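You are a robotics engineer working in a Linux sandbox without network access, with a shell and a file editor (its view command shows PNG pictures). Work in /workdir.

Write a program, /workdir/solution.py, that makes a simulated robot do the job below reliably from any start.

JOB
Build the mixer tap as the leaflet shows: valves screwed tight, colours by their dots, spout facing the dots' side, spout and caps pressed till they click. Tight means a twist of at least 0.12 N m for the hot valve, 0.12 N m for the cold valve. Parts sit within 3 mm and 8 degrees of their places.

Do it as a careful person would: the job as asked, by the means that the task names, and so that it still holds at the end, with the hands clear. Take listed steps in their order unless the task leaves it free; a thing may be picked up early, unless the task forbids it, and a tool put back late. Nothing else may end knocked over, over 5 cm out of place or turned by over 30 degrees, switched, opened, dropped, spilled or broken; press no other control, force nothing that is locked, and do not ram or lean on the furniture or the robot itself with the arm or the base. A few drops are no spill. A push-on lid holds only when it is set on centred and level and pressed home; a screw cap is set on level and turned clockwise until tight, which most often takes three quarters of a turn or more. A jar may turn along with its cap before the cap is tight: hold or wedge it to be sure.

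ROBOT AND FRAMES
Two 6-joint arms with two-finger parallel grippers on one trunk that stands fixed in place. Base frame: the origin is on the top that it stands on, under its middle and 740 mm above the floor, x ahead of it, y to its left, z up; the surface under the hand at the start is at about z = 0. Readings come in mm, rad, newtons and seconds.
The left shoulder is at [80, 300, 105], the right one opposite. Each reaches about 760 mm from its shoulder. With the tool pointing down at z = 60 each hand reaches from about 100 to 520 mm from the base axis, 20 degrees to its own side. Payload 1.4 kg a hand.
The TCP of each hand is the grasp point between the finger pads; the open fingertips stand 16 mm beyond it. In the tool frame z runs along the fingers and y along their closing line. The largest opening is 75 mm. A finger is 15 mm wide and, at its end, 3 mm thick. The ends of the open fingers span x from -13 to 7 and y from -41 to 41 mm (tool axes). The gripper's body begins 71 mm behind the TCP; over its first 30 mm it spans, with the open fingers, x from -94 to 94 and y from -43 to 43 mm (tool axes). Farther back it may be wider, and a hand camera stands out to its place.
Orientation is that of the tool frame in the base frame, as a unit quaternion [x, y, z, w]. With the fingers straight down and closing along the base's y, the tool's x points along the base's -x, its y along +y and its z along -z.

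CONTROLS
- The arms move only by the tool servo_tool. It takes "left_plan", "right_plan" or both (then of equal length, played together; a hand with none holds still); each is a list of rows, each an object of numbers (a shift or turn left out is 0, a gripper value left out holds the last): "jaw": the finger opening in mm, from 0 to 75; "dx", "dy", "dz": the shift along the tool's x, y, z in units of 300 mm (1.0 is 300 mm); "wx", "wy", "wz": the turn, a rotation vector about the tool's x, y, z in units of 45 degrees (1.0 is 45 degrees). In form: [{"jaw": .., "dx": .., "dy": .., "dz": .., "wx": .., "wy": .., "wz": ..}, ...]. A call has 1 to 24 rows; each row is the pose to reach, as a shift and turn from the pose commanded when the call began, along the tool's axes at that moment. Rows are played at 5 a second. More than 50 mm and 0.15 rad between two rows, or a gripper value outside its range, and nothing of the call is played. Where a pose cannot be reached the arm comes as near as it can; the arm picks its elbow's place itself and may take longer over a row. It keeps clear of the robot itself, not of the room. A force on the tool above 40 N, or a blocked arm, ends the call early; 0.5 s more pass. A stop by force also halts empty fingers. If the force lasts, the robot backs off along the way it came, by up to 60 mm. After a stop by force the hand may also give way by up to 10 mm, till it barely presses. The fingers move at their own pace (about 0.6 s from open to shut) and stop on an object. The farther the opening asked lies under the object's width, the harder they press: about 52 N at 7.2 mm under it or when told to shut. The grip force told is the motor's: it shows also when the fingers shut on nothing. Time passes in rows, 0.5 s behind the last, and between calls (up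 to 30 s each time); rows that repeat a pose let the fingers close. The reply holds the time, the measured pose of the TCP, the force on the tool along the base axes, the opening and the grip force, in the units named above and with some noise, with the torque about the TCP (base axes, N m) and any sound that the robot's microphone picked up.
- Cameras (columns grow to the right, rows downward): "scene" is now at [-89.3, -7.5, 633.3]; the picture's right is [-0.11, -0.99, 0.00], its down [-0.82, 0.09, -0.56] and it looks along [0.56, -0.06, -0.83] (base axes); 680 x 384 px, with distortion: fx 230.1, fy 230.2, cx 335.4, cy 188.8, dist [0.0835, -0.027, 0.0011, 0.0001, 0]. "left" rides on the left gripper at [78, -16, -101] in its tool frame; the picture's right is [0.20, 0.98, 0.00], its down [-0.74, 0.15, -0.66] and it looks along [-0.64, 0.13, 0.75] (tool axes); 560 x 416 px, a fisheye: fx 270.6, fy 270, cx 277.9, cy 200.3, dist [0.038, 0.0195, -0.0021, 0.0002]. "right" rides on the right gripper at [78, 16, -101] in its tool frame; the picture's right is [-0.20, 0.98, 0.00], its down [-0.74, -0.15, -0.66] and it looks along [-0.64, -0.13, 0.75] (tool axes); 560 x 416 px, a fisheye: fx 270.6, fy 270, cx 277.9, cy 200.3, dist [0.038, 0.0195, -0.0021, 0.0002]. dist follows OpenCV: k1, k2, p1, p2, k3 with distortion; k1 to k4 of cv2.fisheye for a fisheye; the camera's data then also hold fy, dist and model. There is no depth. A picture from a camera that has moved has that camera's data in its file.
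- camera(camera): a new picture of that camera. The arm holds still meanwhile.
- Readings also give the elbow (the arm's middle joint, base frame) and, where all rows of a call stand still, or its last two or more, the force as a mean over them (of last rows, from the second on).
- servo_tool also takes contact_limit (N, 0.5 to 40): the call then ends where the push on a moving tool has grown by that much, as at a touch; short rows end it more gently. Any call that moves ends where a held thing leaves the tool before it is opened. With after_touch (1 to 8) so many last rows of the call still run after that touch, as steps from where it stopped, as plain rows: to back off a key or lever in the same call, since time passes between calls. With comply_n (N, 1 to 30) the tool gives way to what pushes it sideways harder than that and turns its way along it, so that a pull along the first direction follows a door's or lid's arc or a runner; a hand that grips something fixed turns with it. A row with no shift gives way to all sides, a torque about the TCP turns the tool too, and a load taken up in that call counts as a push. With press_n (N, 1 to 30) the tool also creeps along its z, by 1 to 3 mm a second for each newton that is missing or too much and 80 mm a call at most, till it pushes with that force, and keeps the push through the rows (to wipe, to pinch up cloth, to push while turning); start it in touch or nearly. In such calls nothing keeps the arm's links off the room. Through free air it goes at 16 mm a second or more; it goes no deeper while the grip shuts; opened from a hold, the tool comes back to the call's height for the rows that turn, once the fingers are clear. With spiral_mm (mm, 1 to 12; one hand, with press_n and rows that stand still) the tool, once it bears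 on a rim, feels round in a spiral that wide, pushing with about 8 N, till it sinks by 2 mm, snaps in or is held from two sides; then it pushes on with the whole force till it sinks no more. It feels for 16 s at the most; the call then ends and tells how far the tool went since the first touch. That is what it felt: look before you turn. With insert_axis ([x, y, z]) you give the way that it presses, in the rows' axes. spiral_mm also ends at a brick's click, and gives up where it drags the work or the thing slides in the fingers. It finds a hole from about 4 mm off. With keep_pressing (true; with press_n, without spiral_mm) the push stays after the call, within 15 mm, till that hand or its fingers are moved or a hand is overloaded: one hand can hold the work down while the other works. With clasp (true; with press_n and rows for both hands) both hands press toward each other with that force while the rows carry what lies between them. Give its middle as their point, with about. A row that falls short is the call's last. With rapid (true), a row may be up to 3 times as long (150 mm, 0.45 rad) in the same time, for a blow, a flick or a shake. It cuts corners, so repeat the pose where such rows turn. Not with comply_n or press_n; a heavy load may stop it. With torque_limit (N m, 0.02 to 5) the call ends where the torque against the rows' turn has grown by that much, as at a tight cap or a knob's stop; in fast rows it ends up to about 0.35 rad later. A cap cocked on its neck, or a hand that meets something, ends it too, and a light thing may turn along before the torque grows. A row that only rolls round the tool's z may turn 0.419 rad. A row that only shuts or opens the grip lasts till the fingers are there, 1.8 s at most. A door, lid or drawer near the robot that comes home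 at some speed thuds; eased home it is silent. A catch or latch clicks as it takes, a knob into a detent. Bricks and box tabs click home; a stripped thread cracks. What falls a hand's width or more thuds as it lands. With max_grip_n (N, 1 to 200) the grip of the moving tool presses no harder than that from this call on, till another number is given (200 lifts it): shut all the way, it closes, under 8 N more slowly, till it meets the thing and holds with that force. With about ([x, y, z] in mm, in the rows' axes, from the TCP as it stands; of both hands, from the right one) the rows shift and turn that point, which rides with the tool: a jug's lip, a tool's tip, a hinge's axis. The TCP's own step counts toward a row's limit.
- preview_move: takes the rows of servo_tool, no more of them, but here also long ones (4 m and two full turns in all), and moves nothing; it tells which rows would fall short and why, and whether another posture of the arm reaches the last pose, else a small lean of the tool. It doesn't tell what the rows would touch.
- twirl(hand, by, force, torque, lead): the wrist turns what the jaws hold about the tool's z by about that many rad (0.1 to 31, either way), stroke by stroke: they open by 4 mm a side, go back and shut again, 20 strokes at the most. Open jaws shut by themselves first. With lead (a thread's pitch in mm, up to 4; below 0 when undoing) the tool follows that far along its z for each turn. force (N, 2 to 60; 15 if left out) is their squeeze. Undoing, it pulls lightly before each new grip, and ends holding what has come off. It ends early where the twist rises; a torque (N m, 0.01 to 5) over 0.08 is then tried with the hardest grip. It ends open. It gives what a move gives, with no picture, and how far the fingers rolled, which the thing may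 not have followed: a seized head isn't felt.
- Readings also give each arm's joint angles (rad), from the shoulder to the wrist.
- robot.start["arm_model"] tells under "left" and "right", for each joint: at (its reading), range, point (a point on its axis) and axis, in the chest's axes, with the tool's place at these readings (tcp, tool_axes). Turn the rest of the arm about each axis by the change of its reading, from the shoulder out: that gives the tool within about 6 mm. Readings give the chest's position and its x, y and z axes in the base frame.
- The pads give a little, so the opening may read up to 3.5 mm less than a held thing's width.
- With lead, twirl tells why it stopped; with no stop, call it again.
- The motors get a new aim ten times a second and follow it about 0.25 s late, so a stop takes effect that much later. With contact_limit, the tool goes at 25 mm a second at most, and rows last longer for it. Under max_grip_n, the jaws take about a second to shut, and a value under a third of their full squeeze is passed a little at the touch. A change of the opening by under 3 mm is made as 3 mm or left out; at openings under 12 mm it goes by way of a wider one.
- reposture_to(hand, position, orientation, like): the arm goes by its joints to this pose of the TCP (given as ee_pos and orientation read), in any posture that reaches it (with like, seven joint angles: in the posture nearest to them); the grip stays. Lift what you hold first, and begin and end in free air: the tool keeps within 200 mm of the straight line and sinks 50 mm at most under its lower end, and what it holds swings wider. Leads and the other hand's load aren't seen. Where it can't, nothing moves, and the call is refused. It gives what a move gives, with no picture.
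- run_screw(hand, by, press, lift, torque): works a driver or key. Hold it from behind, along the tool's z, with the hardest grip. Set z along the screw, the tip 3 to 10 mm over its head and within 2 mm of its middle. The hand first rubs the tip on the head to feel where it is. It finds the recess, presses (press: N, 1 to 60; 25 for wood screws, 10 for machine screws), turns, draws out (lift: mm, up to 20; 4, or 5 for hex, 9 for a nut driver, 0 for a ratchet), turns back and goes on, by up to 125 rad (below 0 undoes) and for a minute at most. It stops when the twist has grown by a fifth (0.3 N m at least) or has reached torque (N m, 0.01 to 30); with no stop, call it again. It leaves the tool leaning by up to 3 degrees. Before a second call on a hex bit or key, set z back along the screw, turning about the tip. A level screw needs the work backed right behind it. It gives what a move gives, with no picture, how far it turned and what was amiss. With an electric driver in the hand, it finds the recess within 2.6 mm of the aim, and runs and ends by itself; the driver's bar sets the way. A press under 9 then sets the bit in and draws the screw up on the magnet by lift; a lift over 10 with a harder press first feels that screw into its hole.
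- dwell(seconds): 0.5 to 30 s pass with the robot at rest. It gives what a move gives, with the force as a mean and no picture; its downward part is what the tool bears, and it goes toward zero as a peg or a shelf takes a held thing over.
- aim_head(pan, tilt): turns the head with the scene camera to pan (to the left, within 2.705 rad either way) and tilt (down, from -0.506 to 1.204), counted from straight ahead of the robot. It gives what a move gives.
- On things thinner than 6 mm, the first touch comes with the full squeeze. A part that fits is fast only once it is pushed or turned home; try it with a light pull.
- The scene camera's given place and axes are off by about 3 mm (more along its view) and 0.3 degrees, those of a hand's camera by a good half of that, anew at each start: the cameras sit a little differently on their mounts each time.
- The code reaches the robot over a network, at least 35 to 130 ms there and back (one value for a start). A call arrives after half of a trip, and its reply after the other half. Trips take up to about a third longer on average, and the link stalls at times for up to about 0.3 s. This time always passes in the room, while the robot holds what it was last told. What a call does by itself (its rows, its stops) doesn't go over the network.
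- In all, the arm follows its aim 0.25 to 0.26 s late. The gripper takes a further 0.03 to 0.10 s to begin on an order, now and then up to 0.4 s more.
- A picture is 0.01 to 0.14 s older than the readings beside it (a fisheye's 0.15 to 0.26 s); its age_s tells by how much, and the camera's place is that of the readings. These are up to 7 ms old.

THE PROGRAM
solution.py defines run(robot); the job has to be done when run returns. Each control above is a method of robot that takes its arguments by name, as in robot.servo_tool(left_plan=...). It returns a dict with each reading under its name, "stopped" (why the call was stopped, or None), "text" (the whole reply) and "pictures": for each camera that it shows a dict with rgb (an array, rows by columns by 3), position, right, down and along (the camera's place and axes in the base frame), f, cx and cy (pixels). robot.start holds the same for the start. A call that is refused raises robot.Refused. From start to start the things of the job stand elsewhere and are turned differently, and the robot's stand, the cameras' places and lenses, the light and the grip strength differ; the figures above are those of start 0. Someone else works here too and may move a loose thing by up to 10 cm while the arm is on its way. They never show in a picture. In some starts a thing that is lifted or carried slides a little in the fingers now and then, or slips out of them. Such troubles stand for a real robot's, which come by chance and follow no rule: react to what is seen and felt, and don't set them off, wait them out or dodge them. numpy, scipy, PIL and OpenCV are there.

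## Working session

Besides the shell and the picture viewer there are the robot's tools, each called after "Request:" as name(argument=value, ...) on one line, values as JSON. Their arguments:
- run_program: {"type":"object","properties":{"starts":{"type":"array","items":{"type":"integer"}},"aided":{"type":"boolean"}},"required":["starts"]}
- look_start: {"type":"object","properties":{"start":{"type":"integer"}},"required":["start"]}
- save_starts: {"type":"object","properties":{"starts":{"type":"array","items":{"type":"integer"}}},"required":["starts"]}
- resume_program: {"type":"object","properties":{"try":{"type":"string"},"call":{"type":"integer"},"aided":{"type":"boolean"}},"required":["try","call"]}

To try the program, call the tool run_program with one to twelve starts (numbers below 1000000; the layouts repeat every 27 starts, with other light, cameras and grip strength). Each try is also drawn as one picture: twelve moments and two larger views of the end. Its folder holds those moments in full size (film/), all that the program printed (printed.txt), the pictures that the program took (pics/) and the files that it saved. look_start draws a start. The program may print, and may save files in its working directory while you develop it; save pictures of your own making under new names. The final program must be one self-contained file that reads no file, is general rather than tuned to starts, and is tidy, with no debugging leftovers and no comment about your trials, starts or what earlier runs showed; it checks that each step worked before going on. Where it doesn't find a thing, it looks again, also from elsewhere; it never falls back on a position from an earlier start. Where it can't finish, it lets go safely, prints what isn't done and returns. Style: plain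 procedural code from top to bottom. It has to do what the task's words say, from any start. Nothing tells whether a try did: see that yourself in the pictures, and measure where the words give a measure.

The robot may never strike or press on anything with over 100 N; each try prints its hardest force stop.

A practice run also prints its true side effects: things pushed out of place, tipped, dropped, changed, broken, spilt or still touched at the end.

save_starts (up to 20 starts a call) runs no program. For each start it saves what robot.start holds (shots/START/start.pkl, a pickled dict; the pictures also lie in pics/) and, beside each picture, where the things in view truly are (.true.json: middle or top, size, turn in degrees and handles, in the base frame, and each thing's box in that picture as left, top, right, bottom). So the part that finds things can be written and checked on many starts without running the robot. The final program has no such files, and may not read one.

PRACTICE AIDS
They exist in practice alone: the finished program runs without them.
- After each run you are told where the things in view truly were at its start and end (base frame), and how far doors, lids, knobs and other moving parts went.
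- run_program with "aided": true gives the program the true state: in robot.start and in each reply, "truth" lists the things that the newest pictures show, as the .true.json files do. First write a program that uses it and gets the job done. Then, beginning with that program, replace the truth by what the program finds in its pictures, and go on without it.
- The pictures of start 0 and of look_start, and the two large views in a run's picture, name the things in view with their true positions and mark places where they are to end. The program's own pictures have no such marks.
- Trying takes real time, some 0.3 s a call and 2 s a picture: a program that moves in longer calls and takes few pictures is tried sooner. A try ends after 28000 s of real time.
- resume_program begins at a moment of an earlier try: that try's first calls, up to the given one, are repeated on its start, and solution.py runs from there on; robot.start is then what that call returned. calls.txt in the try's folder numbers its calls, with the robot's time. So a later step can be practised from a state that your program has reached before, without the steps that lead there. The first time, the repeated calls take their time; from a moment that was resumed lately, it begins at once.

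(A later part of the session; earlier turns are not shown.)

```bash
cd /workdir && cat src/e_picture.py src/f_search.py
```

```text
# ------------------------------------------------------------------ pictures

MIDDLE = np.array([330.0, 0.0, 0.0])


def project(picture, P):
    """Pixels of points given in the base frame."""
    x, y, z = np.moveaxis((P - picture["eye"]) @ picture["axes"], -1, 0)
    k = picture["dist"]
    if picture["model"] == "fisheye":
        r = np.hypot(x, y) + 1e-9
        angle = np.arctan2(r, z)
        a2 = np.minimum(angle, 1.5) ** 2
        scale = angle * (1 + a2 * (k[0] + a2 * (k[1] + a2 * (k[2] + a2 * k[3])))) / r
        u, v = x * scale, y * scale
    else:
        x, y = x / np.maximum(z, 1), y / np.maximum(z, 1)
        r2 = np.minimum(x * x + y * y, 3.5)
        scale = 1 + r2 * (k[0] + r2 * (k[1] + r2 * k[4]))
        u = x * scale + 2 * k[2] * x * y + k[3] * (r2 + 2 * x * x)
        v = y * scale + k[2] * (r2 + 2 * y * y) + 2 * k[3] * x * y
    return np.stack([picture["cx"] + picture["f"] * u, picture["cy"] + picture["fy"] * v], -1)


def sample(image, uv, how=cv2.INTER_LINEAR):
    """The image's values at these pixels; zero outside it."""
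    flat = np.clip(uv, -50, 2000).reshape(-1, 2).astype(np.float32)
    values = cv2.remap(image, np.resize(flat, (len(flat) // 1024 + 1, 1024, 2)), None, how)
    return values.reshape((-1,) + image.shape[2:])[:len(flat)].reshape(uv.shape[:-1] + image.shape[2:])


def usable(picture, uv):
    return sample(picture["open"], uv, cv2.INTER_NEAREST) > 0


def hidden(eye, P, solids, start=2.5):
    """Which points have a solid between them and the eye."""
    span = length(eye - P)
    rays, hit = unit(eye - P), np.zeros(len(P), bool)
    for shape in solids:
        size = length(shape[1] + shape[3] * FLAT)
        t = ((shape[0] - P) * rays).sum(-1)
        k = np.nonzero(~hit & (length(P + t[:, None] * rays - shape[0]) < size) & (t > -size))[0]
        t = np.maximum(t[k] - size, start)
        for _ in range(14):
            if not len(k):
                break
            gap = solid_distance(shape, P[k] + t[:, None] * rays[k])
            hit[k[(gap < 0.05) & (t < span[k])]] = True
            going = (gap >= 0.05) & (gap < 3 * size)
            k, t = k[going], (t + 1.1 * gap + 0.3)[going]
    return hit


def cover_up(picture, balls):
    """Takes the hull of these balls out of the picture's usable area."""
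    spokes = unit(np.array([(x, y, z) for x in (-1, 0, 1) for y in (-1, 0, 1) for z in (-1, 0, 1)]))
    P = (balls[:, None, :3] + balls[:, None, 3:] * spokes).reshape(-1, 3)
    P = P[unit(P - picture["eye"]) @ picture["axes"][:, 2] > 0.2]
    if len(P) > 2:
        cv2.fillConvexPoly(picture["open"], cv2.convexHull(np.round(project(picture, P)).astype(np.int32)), 0)


def place_camera(picture):
    """Sets a hand camera's place from the newest calibration."""
    if picture["camera"] in SIDE:
        picture["eye"], picture["axes"] = true_camera(picture["camera"], picture["q"])


def ramp(values, low, high):
    return np.clip((values - low) / (high - low), 0, 1)


def stuff_maps(picture, level, warm, red):
    """How much each pixel looks like each material, from 0 to 1. Brightness counts against the table nearby."""
    small, spread = level[::4, ::4], picture["f"] * 12 / max(picture["eye"][2], 150)
    grey = (np.abs(cv2.blur(warm, (5, 5))) < 0.03)[::4, ::4] & (picture["open"][::4, ::4] > 0)
    shade = np.ones_like(small)
    for low, high in ((0.5, 1.8), (0.7, 1.35), (0.8, 1.2)):
        weight = (grey & (small > low * shade) & (small < high * shade)).astype(np.float32)
        shade = (cv2.GaussianBlur(weight * small, (0, 0), spread) + 0.004 * shade) / (cv2.GaussianBlur(weight, (0, 0), spread) + 0.004)
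    bright = level / cv2.resize(shade, level.shape[::-1])
    light, dark, plain = ramp(bright, 1.12, 1.35), ramp(bright, 0.5, 0.3), ramp(np.abs(warm), 0.13, 0.08)
    ruddy = ramp(red - 0.55 * warm, 0.02, 0.1) * ramp(red, 0.12, 0.25)
    return dict(table=ramp(np.abs(warm), 0.07, 0.035) * (1 - light) * (1 - dark), metal=np.maximum(light, 0.6 * dark) * plain,
                paper=ramp(bright, 1.2, 1.5) * plain, wood=ramp(warm, 0.06, 0.11) * ramp(warm, 0.3, 0.22), red=ruddy,
                brass=ramp(warm, 0.12, 0.24) * (1 - ruddy), blue=ramp(warm, -0.04, -0.13))


def table_colour(picture, rgb):
    """The colour of the bare table: the largest cool and evenly tinted share of what lies in its plane."""
    P = np.stack(np.meshgrid(np.arange(-50, 800, 11.0), np.arange(-700, 700, 11.0), 0), -1).reshape(-1, 3)
    P = P[usable(picture, project(picture, P)) & (length(P - (WORLD["board"] or (MIDDLE,))[0]) < 450)]
    P = P[~hidden(picture["eye"], P, table_solids())]
    colours = sample(cv2.blur(rgb, (5, 5)), project(picture, P)) if len(P) > 30 else rgb[picture["open"] > 0]
    colours = colours[colours.sum(1) >= np.percentile(colours.sum(1), 15)] + 1
    tint = (colours[:, 0] - colours[:, 2]) / colours.sum(1)
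    cool = np.percentile(tint, 25)
    for _ in range(3):
        bare = np.abs(tint - cool) <= max(0.018, np.abs(tint - cool).min())
        cool = np.median(tint[bare])
    return np.median(colours[bare], 0)


def develop(camera, data):
    """A picture with the robot masked out and the table's colour turned to (1, 1, 1)."""
    given = np.array(data["position"], float), turn(turn_vector(np.array([data["right"], data["down"], data["along"]]).T))
    picture = dict(data, camera=camera, eye=given[0], axes=given[1])
    rgb = data["rgb"].astype(np.float32)
    picture["open"] = np.zeros(rgb.shape[:2], np.uint8)
    picture["open"][2:-2, 2:-2] = 1
    if camera in SIDE:
        rows, columns = np.indices(rgb.shape[:2])
        picture["open"][np.hypot(columns - data["cx"], rows - data["cy"]) > 292] = 0
        picture["q"] = backward(camera, chain(given, inverse(ARM[camera]["mount"])))[0]
        balls, count = tool_balls(camera, opening(camera)) + [0, 0, 0, 1.5], len(FINGER)
        tool = chain(given, inverse(ARM[camera]["mount"]))
        balls[:, :3] = tool[0] + balls[:, :3] @ tool[1].T
        for group in (balls[:count], balls[count:2 * count], balls[2 * count:2 * count + 21]):
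            cover_up(picture, group)
        place_camera(picture)
    for hand in set(SIDE) - {camera}:
        (p, R), arm = arm_balls(hand, joints(hand))
        links = np.c_[np.vstack([arm_foot(hand) + 30 * UP, arm]), np.r_[45, ARM_RADII]]
        for i in range(len(links) - 1):
            cover_up(picture, links[i:i + 2])
        balls = tool_balls(hand, opening(hand)) + [0, 0, 0, 6]
        cover_up(picture, np.c_[p + balls[:, :3] @ R.T, balls[:, 3]])
    image = cv2.GaussianBlur(rgb / table_colour(picture, rgb), (0, 0), 0.7)
    total = image.sum(2) + 0.35
    warm, red = (image[..., 0] - image[..., 2]) / total, (image[..., 0] - image[..., 1]) / total
    picture.update(image=image, warm=warm, red=red)
    picture["stuff"] = stuff_maps(picture, image.mean(2), warm, red)
    return picture


def photograph(camera):
    return develop(camera, call("camera", camera=camera)["pictures"][camera])


def note_mounts(start):
    for hand in SIDE:
        data = start["pictures"][hand]
        axes = turn(turn_vector(np.array([data["right"], data["down"], data["along"]]).T))
        ARM[hand]["mount"] = chain(inverse(read_pose(hand)), (np.array(data["position"], float), axes))


# ------------------------------------------------------------------ coarse search by material

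def patch(xs, ys, z):
    return np.stack(np.meshgrid(xs, ys, float(z)), -1).reshape(-1, 3)


def circle(radius, z, count, first=0.0):
    a = first + np.linspace(0, 2 * np.pi, count, endpoint=False)
    return np.c_[radius * np.cos(a), radius * np.sin(a), np.full(count, float(z))]


def frame(half_x, half_y, count):
    return np.vstack([patch(np.linspace(-half_x, half_x, count), [-half_y, half_y], 0),
                      patch([-half_x, half_x], [-half_y / 2, half_y / 2], 0)])


def on_leaflet(xs, heights):
    return np.vstack([patch(xs, [-96.5 + 0.505 * z], z) for z in heights])


# Groups of (material, weight, points) about a thing's middle. A lying valve points its stem along x.
PATTERNS = {
    "board": [("wood", 0.4, np.vstack([patch([-128, -105, -45, -15, 15, 45, 105, 128], [-46], 15),
                                       patch(np.linspace(-128, 128, 6), [47], 15), patch([-126, 126], [-20, 20], 15)])),
              ("table", 0.3, frame(146, 66, 7)), ("red", 0.15, circle(3, 15, 3) + [-75, -41, 0]),
              ("blue", 0.15, circle(3, 15, 3) + [75, -41, 0])],
    "leaflet": [("paper", 0.5, on_leaflet(np.linspace(-202, 202, 11), [6])), ("paper", 0.15, on_leaflet([-204, 204], [50, 110, 170])),
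                ("table", 0.25, patch(np.linspace(-200, 200, 9), [-104], 0)), ("table", 0.1, on_leaflet([-219, 219], [6, 30]))],
    "block": [("wood", 0.65, np.vstack([patch([-64, -37, -12, 12, 37, 64], [-21, 21], 26), patch([-62, 0, 62], [0], 26)])),
              ("table", 0.35, frame(84, 41, 5))],
    "stand": [("wood", 0.3, patch([-24, 0, 24], [-24, 24], 26)), ("wood", 0.2, patch([-14, 14], [-55, -75, -104], 7)),
              ("wood", 0.1, np.array([[0, -94, 26], [0, -94, 50]])), ("table", -0.15, SPOUT_LINE[1:-1:2].round() + 7 * UP),
              ("table", 0.25, np.vstack([patch([-44, 44], [-15, 15], 0), patch([-32, 32], [-65, -100], 0), patch([0], [44, -124], 0)]))],
    "cover": [("metal", 0.6, np.vstack([circle(12, 20, 8), circle(14, 10, 8)])), ("table", 0.4, circle(29, 10, 12))],
    "handle": [("metal", 0.6, np.vstack([circle(r, 10, 4) for r in (8, 15, 21, 25)])),
               ("table", 0.3, np.vstack([circle(r, 10, 4, np.pi / 4) for r in (23, 29)])), ("table", 0.1, circle(38, 10, 8))],
    "hot cap": [("red", 0.65, circle(4, 10, 5)), ("table", 0.35, circle(19, 6, 8))],
    "cold cap": [("blue", 0.65, circle(4, 10, 5)), ("table", 0.35, circle(19, 6, 8))],
    "valve": [("brass", 0.45, np.vstack([patch([-29, -20], [-4, 4], 14), patch([-12, -5], [-7, 0, 7], 14)])),
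              ("brass", 0.2, patch([16, 23, 30], [0], 7)), ("brass", -0.15, patch([14, 26], [-13, 13], 7)),
              ("brass", -0.2, np.vstack([patch([-25, -8], [-20, 20], 10), patch([-45, 44], [0], 10)]))],
}
SEARCH_TURNS = {"board": (360, 4), "handle": (90, 10), "valve": (360, 10)}


def cover_solids(picture, solids, grown=3.0):
    """The picture without the areas where these solids show."""
    picture = dict(picture, open=picture["open"].copy())
    for centre, half, R, radius in solids:
        corners = np.vstack([patch([-half[0], half[0]], [-half[1], half[1]], z) for z in (-half[2], half[2])])
        P = centre + (corners[:, None] + circle(radius, 0, 8)).reshape(-1, 3) @ R.T
        cover_up(picture, np.c_[P, np.full(len(P), grown)])
    return picture


def evidence(pictures, P, material):
    """From 1 where the points show this material to -1 where they don't; about 0 where no picture sees them."""
    total, seen = 0, 0
    for picture in pictures:
        uv = project(picture, P)
        known = usable(picture, uv)
        total, seen = total + known * (2 * sample(picture["stuff"][material], uv) - 1), seen + known
    return np.where(seen > 0, total / np.maximum(seen, 1), 0 if material == "table" else -0.3).astype(np.float32)


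def on_table(P, margin):
    if WORLD["edges"] is None:
        return np.ones(P.shape[:-1], bool)
    xy = ((P - WORLD["board"][0]) @ WORLD["board"][1])[..., :2]
    return ((xy > WORLD["edges"][0] + margin) & (xy < WORLD["edges"][1] - margin)).all(-1)


def table_edge(pictures, outward):
    """How far from the board the table's colour ends in one of the board's directions."""
    origin, axes = WORLD["board"]
    distances = np.arange(150, 900, 6.0)
    P = origin + (distances[:, None, None] * outward + np.arange(-330, 450, 10.0)[:, None] * np.abs(outward[[1, 0, 2]])) @ axes.T
    votes = 0
    for picture in pictures:
        uv = project(picture, P)
        bare = sample(cv2.blur(picture["warm"], (5, 5)), uv) < 0.022
        votes = votes + (usable(picture, uv) * np.where(bare, 1, -1)).sum(1)
    return distances[np.argmax(np.cumsum(votes + 0.01))] + 3


def locate(pictures, name, centre, extent, step, yaws=None, count=1):
    """The best places of a pattern within a square of the table, as pairs of score and pose."""
    pattern = PATTERNS[name]
    yaws = np.radians(np.arange(0, *SEARCH_TURNS.get(name, (1, 1)))) if yaws is None else yaws
    inner = int(extent / step)
    pad = int(max(length(points[:, :2]).max() for _, _, points in pattern) / step) + 2
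    ticks = np.arange(-inner - pad, inner + pad + 1) * step
    grid = np.stack(np.meshgrid(centre[0] + ticks, centre[1] + ticks, 0, indexing="ij"), -1)[:, :, 0]
    layers = {(material, z) for material, _, points in pattern for z in points[:, 2]}
    maps = {(material, z): evidence(pictures, grid + z * UP, material) for material, z in layers}
    size = 2 * inner + 1
    best, best_yaw = np.full((size, size), -9, np.float32), np.zeros((size, size))
    for yaw in yaws:
        score = np.zeros((size, size), np.float32)
        for material, weight, points in pattern:
            cells = np.round((points @ rot(2, yaw).T)[:, :2] / step).astype(int) + pad
            score += weight / len(points) * sum(maps[material, z][i:i + size, j:j + size] for (i, j), z in zip(cells, points[:, 2]))
        best_yaw[score > best] = yaw
        best = np.maximum(best, score)
    best, found = cv2.GaussianBlur(best, (0, 0), 0.7), []
    best[~on_table(grid[pad:-pad, pad:-pad], 10)] = -9
    for _ in range(count):
        i, j = np.unravel_index(best.argmax(), best.shape)
        found.append((float(best[i, j]), (grid[i + pad, j + pad], rot(2, best_yaw[i, j]))))
        cv2.circle(best, (int(j), int(i)), int(min(0.6 * pad, extent / step / 2)), -9, -1)
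    return found
```

```bash
cd /workdir && cat src/g_outline.py src/h_survey.py src/i_calibrate.py
```

```text
# ------------------------------------------------------------------ outlines

# An outline is a table of rows: point, tangent, outward direction, and the kind of step the picture shows there.
PLAIN, WARM, RED, BLUE, DARK = range(5)
COLOUR = {"hot": RED, "cold": BLUE, None: PLAIN}
# Profiles of the round parts: pairs of height and radius, from the foot up.
PROFILES = {
    "thread": [(0, 0), (0, 9), (19, 9)],
    "nut": [(19, 9), (19, 12.5), (21, 12.5), (21, 11.4), (34, 11.4), (34, 6.5)],
    "collar": [(34, 6.5), (46, 6.5), (46, 4)],
    "stem": [(46, 4), (70, 4), (70, 0)],
    "cover": [(0, 0), (0, 18.5), (16, 18.5), (22, 16), (26, 11), (26, 7)],
    "hub": [(0, 0), (0, 11), (17, 11), (17, 4.4)],
    "spoke": [(13, 4.5), (23, 6), (26, 5.4), (28, 3.6), (29, 0)],
    "cap": [(0, 0), (0, 9.5), (10, 9.5), (12.5, 7), (12.5, 0)],
    "bulb": [(0, 0), (0, 10), (18, 10), (18, 16), (28, 16), (35, 9)],
}


def outline(P, tangent, outward, kind):
    return np.column_stack([P, np.broadcast_to(tangent, P.shape), np.broadcast_to(outward, P.shape), np.full(len(P), kind)])


def straight(a, b, outward, kind, gap):
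    count = max(1, int(length(b - a) / gap + 0.5))
    return outline(a + (np.arange(count)[:, None] + 0.5) / count * (b - a), unit(b - a), outward, kind)


def ring(centre, radius, kind, gap=2.5):
    outward = circle(1, 0, max(10, int(2 * np.pi * radius / gap)))
    return outline(centre + radius * outward, np.cross(UP, outward), outward, kind)


def box_outline(eye, centre, half, kind):
    rows, axis = [], np.eye(3)
    for i, j, k in ((0, 1, 2), (1, 2, 0), (2, 0, 1)):
        for a, b in ((1, 1), (1, -1), (-1, 1), (-1, -1)):
            if (a * (eye - centre)[i] > half[i]) != (b * (eye - centre)[j] > half[j]):
                middle = centre + a * half[i] * axis[i] + b * half[j] * axis[j]
                rows.append(straight(middle - half[k] * axis[k], middle + half[k] * axis[k], a * axis[i] + b * axis[j], kind, 5))
    return np.vstack(rows)


def lathe(eye, profile, kind, pose=(np.zeros(3), np.eye(3)), gap=1.6):
    """The contour of a round body as seen from the eye."""
    eye = (eye - pose[0]) @ pose[1]
    profile, rows = np.array(profile, float), [np.zeros((0, 10))]
    normals = unit(np.diff(profile, axis=0) * [1, -1])
    for (z, r), (z2, r2), (out, up) in zip(profile, profile[1:], normals):
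        cosine = (r * out - up * (eye[2] - z)) / (out * np.hypot(*eye[:2]) + 1e-9)
        for angle in np.arctan2(eye[1], eye[0]) + np.arccos([cosine] if abs(cosine) < 1 else []) * np.array([[1], [-1]]):
            for way in rot(2, angle)[:, :, 0]:
                rows.append(straight(r * way + z * UP, r2 * way + z2 * UP, out * way + up * UP, kind, gap))
    for (z, r), below, above in zip(profile[1:], normals, normals[1:]):
        edge = ring(z * UP, r, kind, gap)
        faces = [normal[0] * edge[:, 6:9] + normal[1] * UP for normal in (below, above)]
        facing = [((eye - edge[:, :3]) * face).sum(1) > 0 for face in faces]
        edge[:, 6:9] = faces[0] + faces[1]
        rows.append(edge[(facing[0] != facing[1]) & (below[0] * above[1] > below[1] * above[0])])
    rows = np.vstack(rows)
    return np.c_[pose[0] + rows[:, :3] @ pose[1].T, rows[:, 3:6] @ pose[1].T, rows[:, 6:9] @ pose[1].T, rows[:, 9]]


def outline_of(kind, side, eye):
    """What a thing shows of its edges, in its own frame, to an eye given in that frame."""
    if kind == "board":
        rows = [box_outline(eye, 7.5 * UP, [134.5, 54.4, 7.5], WARM)]
        rows += [ring(np.array([x, -40.8, 15]), 9.85, colour) for x, colour in ((-75, RED), (75, BLUE))]
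        rows += [ring(screw, 3.85, PLAIN) for screw in patch([-122.2, 122.2], [-42, 42], 15.5)]
        rows += [ring(np.array([x, 0, SOCKET_TOP]), r, PLAIN, 3.5) for x in SOCKET_X.values() for r in (19.05, 9.7 if x else 10.5)]
    elif kind == "block":
        rows = [box_outline(eye, 13 * UP, [70, 27.5, 13], WARM)] + [ring(np.array([x, 0, 26]), 9.5, DARK) for x in (-37, 37)]
    elif kind == "valve":
        rows = [lathe(eye, PROFILES[name], WARM) for name in ("thread", "nut", "stem")]
        rows += [lathe(eye, PROFILES["collar"], COLOUR[side])]
    elif kind == "handle":
        rows = [lathe(eye, PROFILES["spoke"], PLAIN, (8.5 * UP, rot(2, a) @ rot(1, np.pi / 2))) for a in YAWS[::6]]
        rows += [lathe(eye, PROFILES["hub"], PLAIN), ring(17 * UP, 4.4, DARK, 1.6)]
    elif kind == "spout":
        arc = np.array([[0, 47 * np.cos(a) - 47, 105 + 47 * np.sin(a)] for a in np.linspace(0, np.pi, 25)])
        line = np.vstack([SPOUT_LINE[:1], arc, SPOUT_LINE[-1:] + 16 * UP])
        rows = [lathe(eye, [(0, 9), (length(b - a), 9)], PLAIN, (a, turn_onto(UP, b - a)), 3) for a, b in zip(line, line[1:])]
        rows += [lathe(eye, PROFILES["bulb"], PLAIN)]
    elif kind == "cover":
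        rows = [lathe(eye, PROFILES["cover"], PLAIN), ring(26 * UP, 7, DARK, 1.6)]
    else:
        rows = [lathe(eye, PROFILES["cap"], COLOUR[side], gap=1.2)]
    return np.vstack(rows)


def edge_response(picture, uv, normal, kind, width=0.6):
    """The strength of the step across each outline point, where it is of the kind expected."""
    inner, outer = (sample(picture["image"], uv + sign * width * normal, cv2.INTER_CUBIC) for sign in (-1, 1))
    step = length(inner - outer)
    a, b = uv - (width + 1.4) * normal, uv + (width + 1.4) * normal
    warm, red = (sample(picture[name], a) - sample(picture[name], b) for name in ("warm", "red"))
    gate = np.select([kind == WARM, kind == RED, kind == BLUE, kind == DARK],
                     [warm / 0.08, red / 0.1, -warm / 0.1, (outer - inner).sum(-1) / (step + 1e-6)], 1.0)
    return step * np.clip(gate, 0, 1) * usable(picture, a) * usable(picture, b)


def visible_outline(picture, kind, side, pose, others):
    """Points, pixels, outward normals in the picture and kinds of those outline points that the camera can see."""
    rows = outline_of(kind, side, (picture["eye"] - pose[0]) @ pose[1])
    P = pose[0] + rows[:, :3] @ pose[1].T
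    uv = project(picture, P)
    along, outward = (project(picture, P + 0.05 * rows[:, i:i + 3] @ pose[1].T) - uv for i in (3, 6))
    normal = unit(along[:, ::-1] * [-1, 1])
    normal *= np.where((normal * outward).sum(1) < 0, -1, 1)[:, None]
    seen = usable(picture, uv + 2 * normal) & usable(picture, uv - 2 * normal) & (length(along) > 0.01)
    core = [(c, np.maximum(half - 0.5, 0), R, max(r - 1.6, 0)) for c, half, R, r in moved(SOLIDS[kind], pose)]
    seen[seen] = ~hidden(picture["eye"], P[seen], core + others)
    return P[seen], uv[seen], normal[seen], rows[seen, 9]


def nudged(pose, change):
    return pose[0] + change[:3], turn(change[3:]) @ pose[1]


def doubt(pose, pivot, shifts, turns, axes=np.eye(3)):
    """Covariance of a pose that may be shifted along, and turned about, axes through a pivot."""
    spread = np.block([[axes, -np.cross(np.eye(3), pose[0] - pivot) @ axes], [np.zeros((3, 3)), axes]])
    return spread @ np.diag(np.r_[np.broadcast_to(shifts, 3), np.radians(np.broadcast_to(turns, 3))] ** 2) @ spread.T


def fit_outline(picture, kind, side, pose, cov, others, change=np.zeros(6), reaches=(6, 4, 2.5, 1.5, 1.5)):
    """Moves a pose, as far as its covariance allows, till the thing's outline lies on the picture's edges."""
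    prior = np.linalg.inv(cov)
    for reach in reaches:
        now = nudged(pose, change)
        P, uv, normal, kinds = visible_outline(picture, kind, side, now, others)
        if len(P) < 8:
            return dict(pose=pose, info=0 * prior, support=0, share=0, strain=0, merit=-99)
        steps, i = np.arange(-reach - 0.5, reach + 0.6, 0.25), np.arange(len(P))
        response = edge_response(picture, uv[:, None] + steps[:, None] * normal[:, None], normal[:, None], kinds[:, None])
        middle = response[:, 1:-1]
        peaks = middle * ((middle >= response[:, :-2]) & (middle > response[:, 2:]))
        j = (np.sqrt(peaks) * np.exp(-0.5 * (steps[1:-1] / reach) ** 2)).argmax(1)
        a, b, c = response[i, j], response[i, j + 1], response[i, j + 2]
        offset = steps[j + 1] + 0.125 * np.clip((a - c) / np.minimum(a - 2 * b + c, -1e-9), -1, 1)
        weight = ramp(peaks[i, j], 0.04, 0.19)
        slope = np.stack([((project(picture, P + 0.05 * e) - uv) * normal).sum(1) / 0.05 for e in np.eye(3)], 1)
        J = np.c_[slope, np.cross(P - now[0], slope)]
        step, scale = np.zeros(6), max(0.5, reach / 3.5)
        for _ in range(6):
            w = 0.25 * weight / (1 + ((offset - J @ step) / scale) ** 2) ** 1.5 / scale ** 2
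            info = J.T @ (J * w[:, None])
            step = np.linalg.solve(info + prior, J.T @ (w * offset) - prior @ change)
        change = np.r_[change[:3] + step[:3], turn_vector(turn(step[3:]) @ turn(change[3:]))]
    support, strain = (weight * np.exp(-0.5 * ((offset - J @ step) / 0.7) ** 2)).sum(), change @ prior @ change
    return dict(pose=nudged(pose, change), info=info, support=support, share=support / len(P), strain=strain,
                merit=support - 0.35 * len(P) - strain / 2)


def seek_outline(picture, kind, side, pose, cov, others, reach, count=3):
    """Fits an outline from the few shifts in the picture, up to reach pixels, at which it lies best on edges."""
    P, uv, normal, kinds = visible_outline(picture, kind, side, pose, others)
    if len(P) < 8:
        return fit_outline(picture, kind, side, pose, cov, others)
    P, uv, normal, kinds = (values[::len(P) // 130 + 1] for values in (P, uv, normal, kinds))
    shifts = np.stack(np.meshgrid(*[np.arange(-reach, reach + 0.1, 2.0)] * 2), -1)
    response = np.minimum(edge_response(picture, uv + shifts[:, :, None], normal, kinds, 1.5), 0.5)
    score = (response @ np.where(kinds == PLAIN, 0.4, 1)).astype(np.float32)
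    peaks = score >= cv2.dilate(score, np.ones((5, 5)))
    slope = np.stack([(project(picture, P + 0.05 * e) - uv) / 0.05 for e in np.eye(3)], -1)
    J = np.concatenate([slope, np.cross((P - pose[0])[:, None], slope)], -1).mean(0)
    gain = cov @ J.T @ np.linalg.inv(J @ cov @ J.T + np.eye(2))
    fits = [fit_outline(picture, kind, side, pose, cov, others, gain @ shift)
            for shift in shifts[peaks][np.argsort(-score[peaks])[:count]]]
    return max(fits, key=lambda fit: fit["merit"])


# ------------------------------------------------------------------ survey of the table

PLATES = [solid(arm_foot(hand), [38, 103, 3]) for hand in SIDE]


def scene_pictures():
    pictures = []
    for pan in (-0.65, 0.0, 0.65):
        call("aim_head", pan=pan, tilt=1.0)
        pictures.append(photograph("scene"))
    return pictures


def find_fixture(pictures, name, turns, least):
    """Looks for a fixture at these turns from the board, and notes it if it shows well enough."""
    yaws = turns + (yaw_of(WORLD["board"][1]) if WORLD["board"] else 0)
    rough = locate(pictures, name, MIDDLE, 600, 5, yaws)[0][1]
    score, pose = locate(pictures, name, rough[0], 14, 2, yaw_of(rough[1]) + np.radians(np.arange(-4, 5)))[0]
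    if score > least:
        WORLD["fixtures"][name] = pose
    return score > least


def without(pictures, *names):
    solids = [s for name in names if name in WORLD["fixtures"] for s in moved(SOLIDS[name], WORLD["fixtures"][name])]
    return [cover_solids(picture, solids) for picture in pictures]


def find_station(pictures):
    """Finds the board, the leaflet, the table's edges and the spout's stand. Beyond the table may be walls."""
    pictures = [cover_solids(picture, POST + PLATES) for picture in pictures]
    if not find_fixture(pictures, "board", np.radians(np.arange(0, 360, 4)), 0.35):
        return False
    board = WORLD["board"] = WORLD["board_guess"] = WORLD["fixtures"]["board"]
    pictures = without(pictures, "board")
    find_fixture(pictures, "leaflet", np.radians(np.arange(-24, 25, 3)), 0.25)
    WORLD["edges"] = [sign * np.array([table_edge(without(pictures, "leaflet"), sign * way) for way in np.eye(3)[:2]])
                      for sign in (-1, 1)]
    (left, front), (right, back) = WORLD["edges"]
    for name, x, y, turned in (("wall", 0, back, 0), ("wall 2", left - 45, 0, 1), ("wall 3", right + 45, 0, -1)):
        WORLD["fixtures"][name] = chain(board, (np.array([x, y, 0]), rot(2, turned * np.pi / 2)))
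    spots = board[0] + patch(np.arange(left + 90, right - 90, 50), np.arange(front + 90, back - 90, 50), 0) @ board[1].T
    WORLD["spots"] = spots[length(spots - board[0]) < 480]
    find_fixture(pictures, "stand", YAWS[::6], 0.3)
    find_fixture(without(pictures, "stand"), "block", YAWS[:7:6], 0.45)
    return True


# ------------------------------------------------------------------ hand camera views and calibration

FIX_SPREAD = np.r_[np.radians([0.7, 0.7, 1.0, 3.5, 3.5, 3.5]), [4.0] * 3, [1.5] * 3, np.radians([0.2] * 3)]


def view_options(hand, target, distances, pitches, jaw, *without):
    """Joint readings from which the hand's camera sees a point past the fingers, each with a score."""
    yaw, pitch, distance, aside = (v.ravel() for v in np.meshgrid(YAWS, np.radians(pitches), distances, [-0.35, 0, 0.35]))
    axes = tool_axes(yaw, pitch)
    sight = unit(np.c_[np.full(len(yaw), -0.29), aside + 0.05 * SIDE[hand], np.ones(len(yaw))])
    eye = target - distance[:, None] * (axes @ sight[..., None])[..., 0]
    q, room = joints_for(hand, (eye - axes @ ARM[hand]["mount"][0], axes))
    good = np.nonzero(room > 0.04)[0]
    if not len(good):
        return q[good], room[good]
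    solids = obstacles(hand)
    margin, slack = (14, 0.02) if ARM[hand]["calibrated"] else (35, 0.08)
    good = good[clearance(hand, q[good], jaw, solids, slack=slack) > margin]
    for barred in ARM[hand]["barred"]:
        good = good[length((q[good] - barred) * LEVERS) > 45]
    blocking = obstacles(hand, *without) + arm_mount(hand)[:1]
    spots = target + np.vstack([circle(16, 0, 4), np.zeros(3)])
    shown = np.mean([~hidden(eye[good], np.tile(spot, (len(good), 1)), blocking, 6) for spot in spots], 0)
    steep = unit(eye[good] - target)[:, 2]
    return q[good], 3 * shown + 2 * steep - distance[good] / 200 - np.abs(aside[good]) - 5


def solve_calibration():
    """Fits the board's place and both arms' errors to all the views of the board so far."""
    views, guess = WORLD["board_views"], WORLD["board_guess"]

    def unpack(x):
        fixes = {}
        for hand, values in zip(SIDE, (x[3:18], x[18:])):
            fixes[hand] = fix = values * FIX_SPREAD
            fix[6:9] -= forward(hand, HOME + fix[:6])[0][0] - forward(hand, HOME)[0][0]
        return (guess[0] + 5 * x[:3] * FLAT, rot(2, 0.02 * x[2]) @ guess[1]), fixes

    groups = {hand: [np.array(values) for values in zip(*[view[1:] for view in views if view[0] == hand])] for hand in SIDE}

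    def misfit(x):
        board, fixes = unpack(x)
        terms = [x]
        for hand, group in groups.items():
            if group:
                q, p, R, whiten = group
                seen = chain(true_camera(hand, q, fixes[hand]), (p, R))
                error = (whiten @ np.c_[seen[0] - board[0], turn_vector(seen[1] @ board[1].T)][..., None])[..., 0]
                size = (error ** 2).sum(1, keepdims=True) / 12 + 1e-9
                terms.append((error * np.sqrt(np.log1p(size) / size)).ravel())
        return np.concatenate(terms)

    WORLD["solution"] = least_squares(misfit, WORLD.get("solution", np.zeros(33)), max_nfev=25).x
    board, fixes = unpack(WORLD["solution"])
    WORLD["board"] = WORLD["fixtures"]["board"] = board
    for hand in SIDE:
        ARM[hand]["fix"] = fixes[hand]


def note_board(picture, fit):
    """Adds a fit of the board to the calibration."""
    hand = picture["camera"]
    noise = doubt(fit["pose"], true_pose(hand, picture["q"])[0], 0.6, 0.2)
    cov = noise + np.linalg.inv(fit["info"] + np.diag([1e-3] * 3 + [30] * 3))
    seen = chain(inverse((picture["eye"], picture["axes"])), fit["pose"])
    WORLD["board_views"].append((hand, picture["q"], *seen, np.linalg.cholesky(np.linalg.inv(cov)).T))
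    solve_calibration()
    place_camera(picture)


def beside_board():
    return table_solids(WORLD["board"])


def measure_board(picture, rough):
    """The board as one picture shows it, or None. Before an arm is calibrated it may be far from where it is expected."""
    board, others = WORLD["board"], beside_board()
    if rough:
        starts = [pose for _, pose in locate([picture], "board", board[0], 90, 3, yaw_of(board[1]) + np.radians(np.arange(-12, 13, 2)))]
        fits = [seek_outline(picture, "board", None, pose, doubt(pose, board[0], 12, 4), others, 10) for pose in starts]
        fits.append(seek_outline(picture, "board", None, board, doubt(board, picture["eye"], 10, 3.5), others, 40))
    else:
        fits = [seek_outline(picture, "board", None, board, doubt(board, picture["eye"], 3, 1), others, 8, 2)]
    fit = max(fits, key=lambda fit: fit["support"])
    return fit if fit["share"] > 0.58 and fit["support"] > 90 else None


def calibrate(hand, wanted=8):
    """Looks at the board from postures that differ widely. Returns the pictures, with their cameras corrected."""
    target = WORLD["board"][0] + 70 * UP
    pictures, visited, good = [], [], 0
    for _ in range(2 * wanted):
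        q, score = view_options(hand, target, [230, 290, 360] if good else [300, 360], [-20, 0, 15, 30, 45], 75)
        if not len(q):
            q, score = view_options(hand, target, [420, 500, 600], [15, 30, 45, 60], 75)
        if not len(q):
            break
        if visited:
            score = score + 4 * length((q[:, None] - np.array(visited)) * [1, 0.7, 0.7, 1, 1.3, 0.6]).min(1)
        visited.append(q[score.argmax()])
        if not travel(hand, visited[-1], 75):
            continue
        pictures.append(photograph(hand))
        fit = measure_board(pictures[-1], good < 4)
        if fit:
            note_board(pictures[-1], fit)
            good += 1
        if good >= wanted:
            break
    ARM[hand]["calibrated"] = good >= 4
    return pictures
```

```bash
cd /workdir && cat off.py dbg.py e11.py mont.py
```

```text
import glob,json,pickle,time,sys
import numpy as np
for f in sorted(glob.glob('/workdir/src/[a-y]_*.py')): exec(compile(open(f).read(),f,'exec'))
np.set_printoptions(precision=2,suppress=True,linewidth=170)
KINDS={'valve cover':'cover','cross handle':'handle','hot valve':'valve','cold valve':'valve','index cap':'cap','spout':'spout'}
def truth_pose(t):
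    R=rot(2,np.radians(t['yaw']))@rot(1,np.radians(t['tilt'])); c=np.array(t['centre'],float); k=KINDS.get(t['name'])
    if k=='spout': return c-R@[0,-44.5,80.5],R
    if k is None: return c*FLAT,R
    return c-R[:,2]*{'valve':35,'cover':13,'handle':8.5,'cap':6.25}[k],R
def truth_list(i):
    T={}
    for c in ['scene','left','right']:
        for t in json.load(open(f'/workdir/shots/{i}/pics/000_{c}.true.json'))['things']: T[(t['name'],tuple(t['centre']))]=t
    return list(T.values())
def world_of(T):
    sp=[t for t in T if t['name']=='spout'][0]; B=rot(2,np.radians(sp['yaw'])); b=np.array(sp['centre'])*FLAT-B@[200,105,0]
    board=(b,B); F=dict(board=board,block=chain(board,(np.array([-247.,88,0]),np.eye(3))),stand=(truth_pose(sp)[0]*FLAT,B),wall=chain(board,(np.array([0,480.,0]),np.eye(3))))
    P=[]
    for t in T:
        if t['name']=='tap leaflet': F['leaflet']=truth_pose(t)
        else: P.append(dict(kind=KINDS[t['name']],side=t['name'].split()[0] if KINDS[t['name']]=='valve' else None,pose=truth_pose(t),seated=False))
    return board,F,P
def load(i):
    NOW.clear(); NOW.update(pickle.load(open(f'/workdir/shots/{i}/start.pkl','rb')))
    WORLD['board'],WORLD['fixtures'],WORLD['parts']=world_of(truth_list(i))
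    g=np.stack(np.meshgrid(np.arange(-420,450,50.),np.arange(-270,250,50.),0),-1).reshape(-1,3); WORLD['spots']=WORLD['board'][0]+g@WORLD['board'][1].T
import pickle,time,traceback
np.set_printoptions(precision=1,suppress=True,linewidth=170)
KINDS={'valve cover':'cover','cross handle':'handle','hot valve':'valve','cold valve':'valve','index cap':'cap','spout':'spout'}
SHOTS=[]; TRUTH={}
_photograph=photograph
def photograph(camera):
    p=_photograph(camera)
    SHOTS.append(dict(camera=camera,data=NOW['pictures'][camera],now={k:v for k,v in NOW.items() if k not in('robot','pictures','heard','arm_model')},tag=TRUTH.get('tag'),call=TRUTH.get('calls'),
        arm={h:dict(ARM[h],held=ARM[h]['held'] and dict(ARM[h]['held'])) for h in SIDE},world=dict(WORLD,fixtures=dict(WORLD['fixtures']),parts=[dict(p) for p in WORLD['parts']],board_views=list(WORLD['board_views']))))
    return p
_call=call
def call(name,**k):
    TRUTH['calls']=TRUTH.get('calls',0)+1; return _call(name,**k)
def truth_pose(t):
    R=rot(2,np.radians(t['yaw']))@rot(1,np.radians(t['tilt'])); c=np.array(t['centre'],float); k=KINDS.get(t['name'])
    if k=='spout': return c-R@[0,-44.5,80.5],R
    if k is None: return c*FLAT,R
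    return c-R[:,2]*{'valve':35,'cover':13,'handle':8.5,'cap':6.25}[k],R
def dump():
    with open('shots.pkl','wb') as f: pickle.dump(SHOTS,f)
def run(robot):
  try:
    NOW.update(robot.start,robot=robot); note_mounts(robot.start); T={(t['name'],tuple(t['centre'])):t for t in robot.start['truth']}
    for h in SIDE: raise_arm(h)
    TRUTH['tag']='scene'; pics=scene_pictures(); print(find_station(pics),list(WORLD['fixtures']))
    T.update({(t['name'],tuple(t['centre'])):t for s in SHOTS for t in s['now']['truth']})
    WORLD['parts']=[dict(kind=KINDS[t['name']],side=None,pose=truth_pose(t),name=t['name']) for t in T.values() if t['name'] in KINDS]
    for h in SIDE:
        TRUTH['tag']='calib'; t0=time.process_time(); n=len(calibrate(h)); f=ARM[h]['fix']
        print(h,n,len(WORLD['board_views']),np.degrees(f[:6]),f[6:12],WORLD['board'][0],round(time.process_time()-t0,1)); park(h)
    for h in SIDE:
      for p in WORLD['parts']:
        c=p['pose'][0]+p['pose'][1][:,2]*{'valve':35,'spout':70}.get(p['kind'],12)
        if min(SIDE,key=lambda h:length(c-arm_foot(h)))!=h: continue
        q,sc=view_options(h,c,[170,220,290] if p['kind']!='spout' else [240,300],[-20,0,15,30,45],75,p)
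        if not len(q): print('no view',p['name']); continue
        if travel(h,q[sc.argmax()],75): TRUTH['tag']=p['name']; photograph(h)
        else: print('not reached',p['name'],NOW['text'][-200:])
      park(h)
  except Exception: traceback.print_exc()
  dump()
import sys, cv2, numpy as np
def mont(files, cols, out, scale=1.0, labels=None):
    ims=[cv2.imread(f) if isinstance(f,str) else f for f in files]
    ims=[cv2.resize(i,None,fx=scale,fy=scale,interpolation=cv2.INTER_CUBIC if scale>1 else cv2.INTER_AREA) for i in ims]
    h=max(i.shape[0] for i in ims); w=max(i.shape[1] for i in ims)
    rows=(len(ims)+cols-1)//cols
    M=np.zeros((rows*h,cols*w,3),np.uint8)
    for k,i in enumerate(ims):
        r,c=divmod(k,cols); M[r*h:r*h+i.shape[0],c*w:c*w+i.shape[1]]=i
        if labels: cv2.putText(M,str(labels[k]),(c*w+4,r*h+16),cv2.FONT_HERSHEY_SIMPLEX,0.55,(0,255,255),1)
    cv2.imwrite(out,M)
if __name__=='__main__':
    mont(sys.argv[4:],int(sys.argv[1]),sys.argv[3],float(sys.argv[2]),[f.split('/')[-1] for f in sys.argv[4:]])
```

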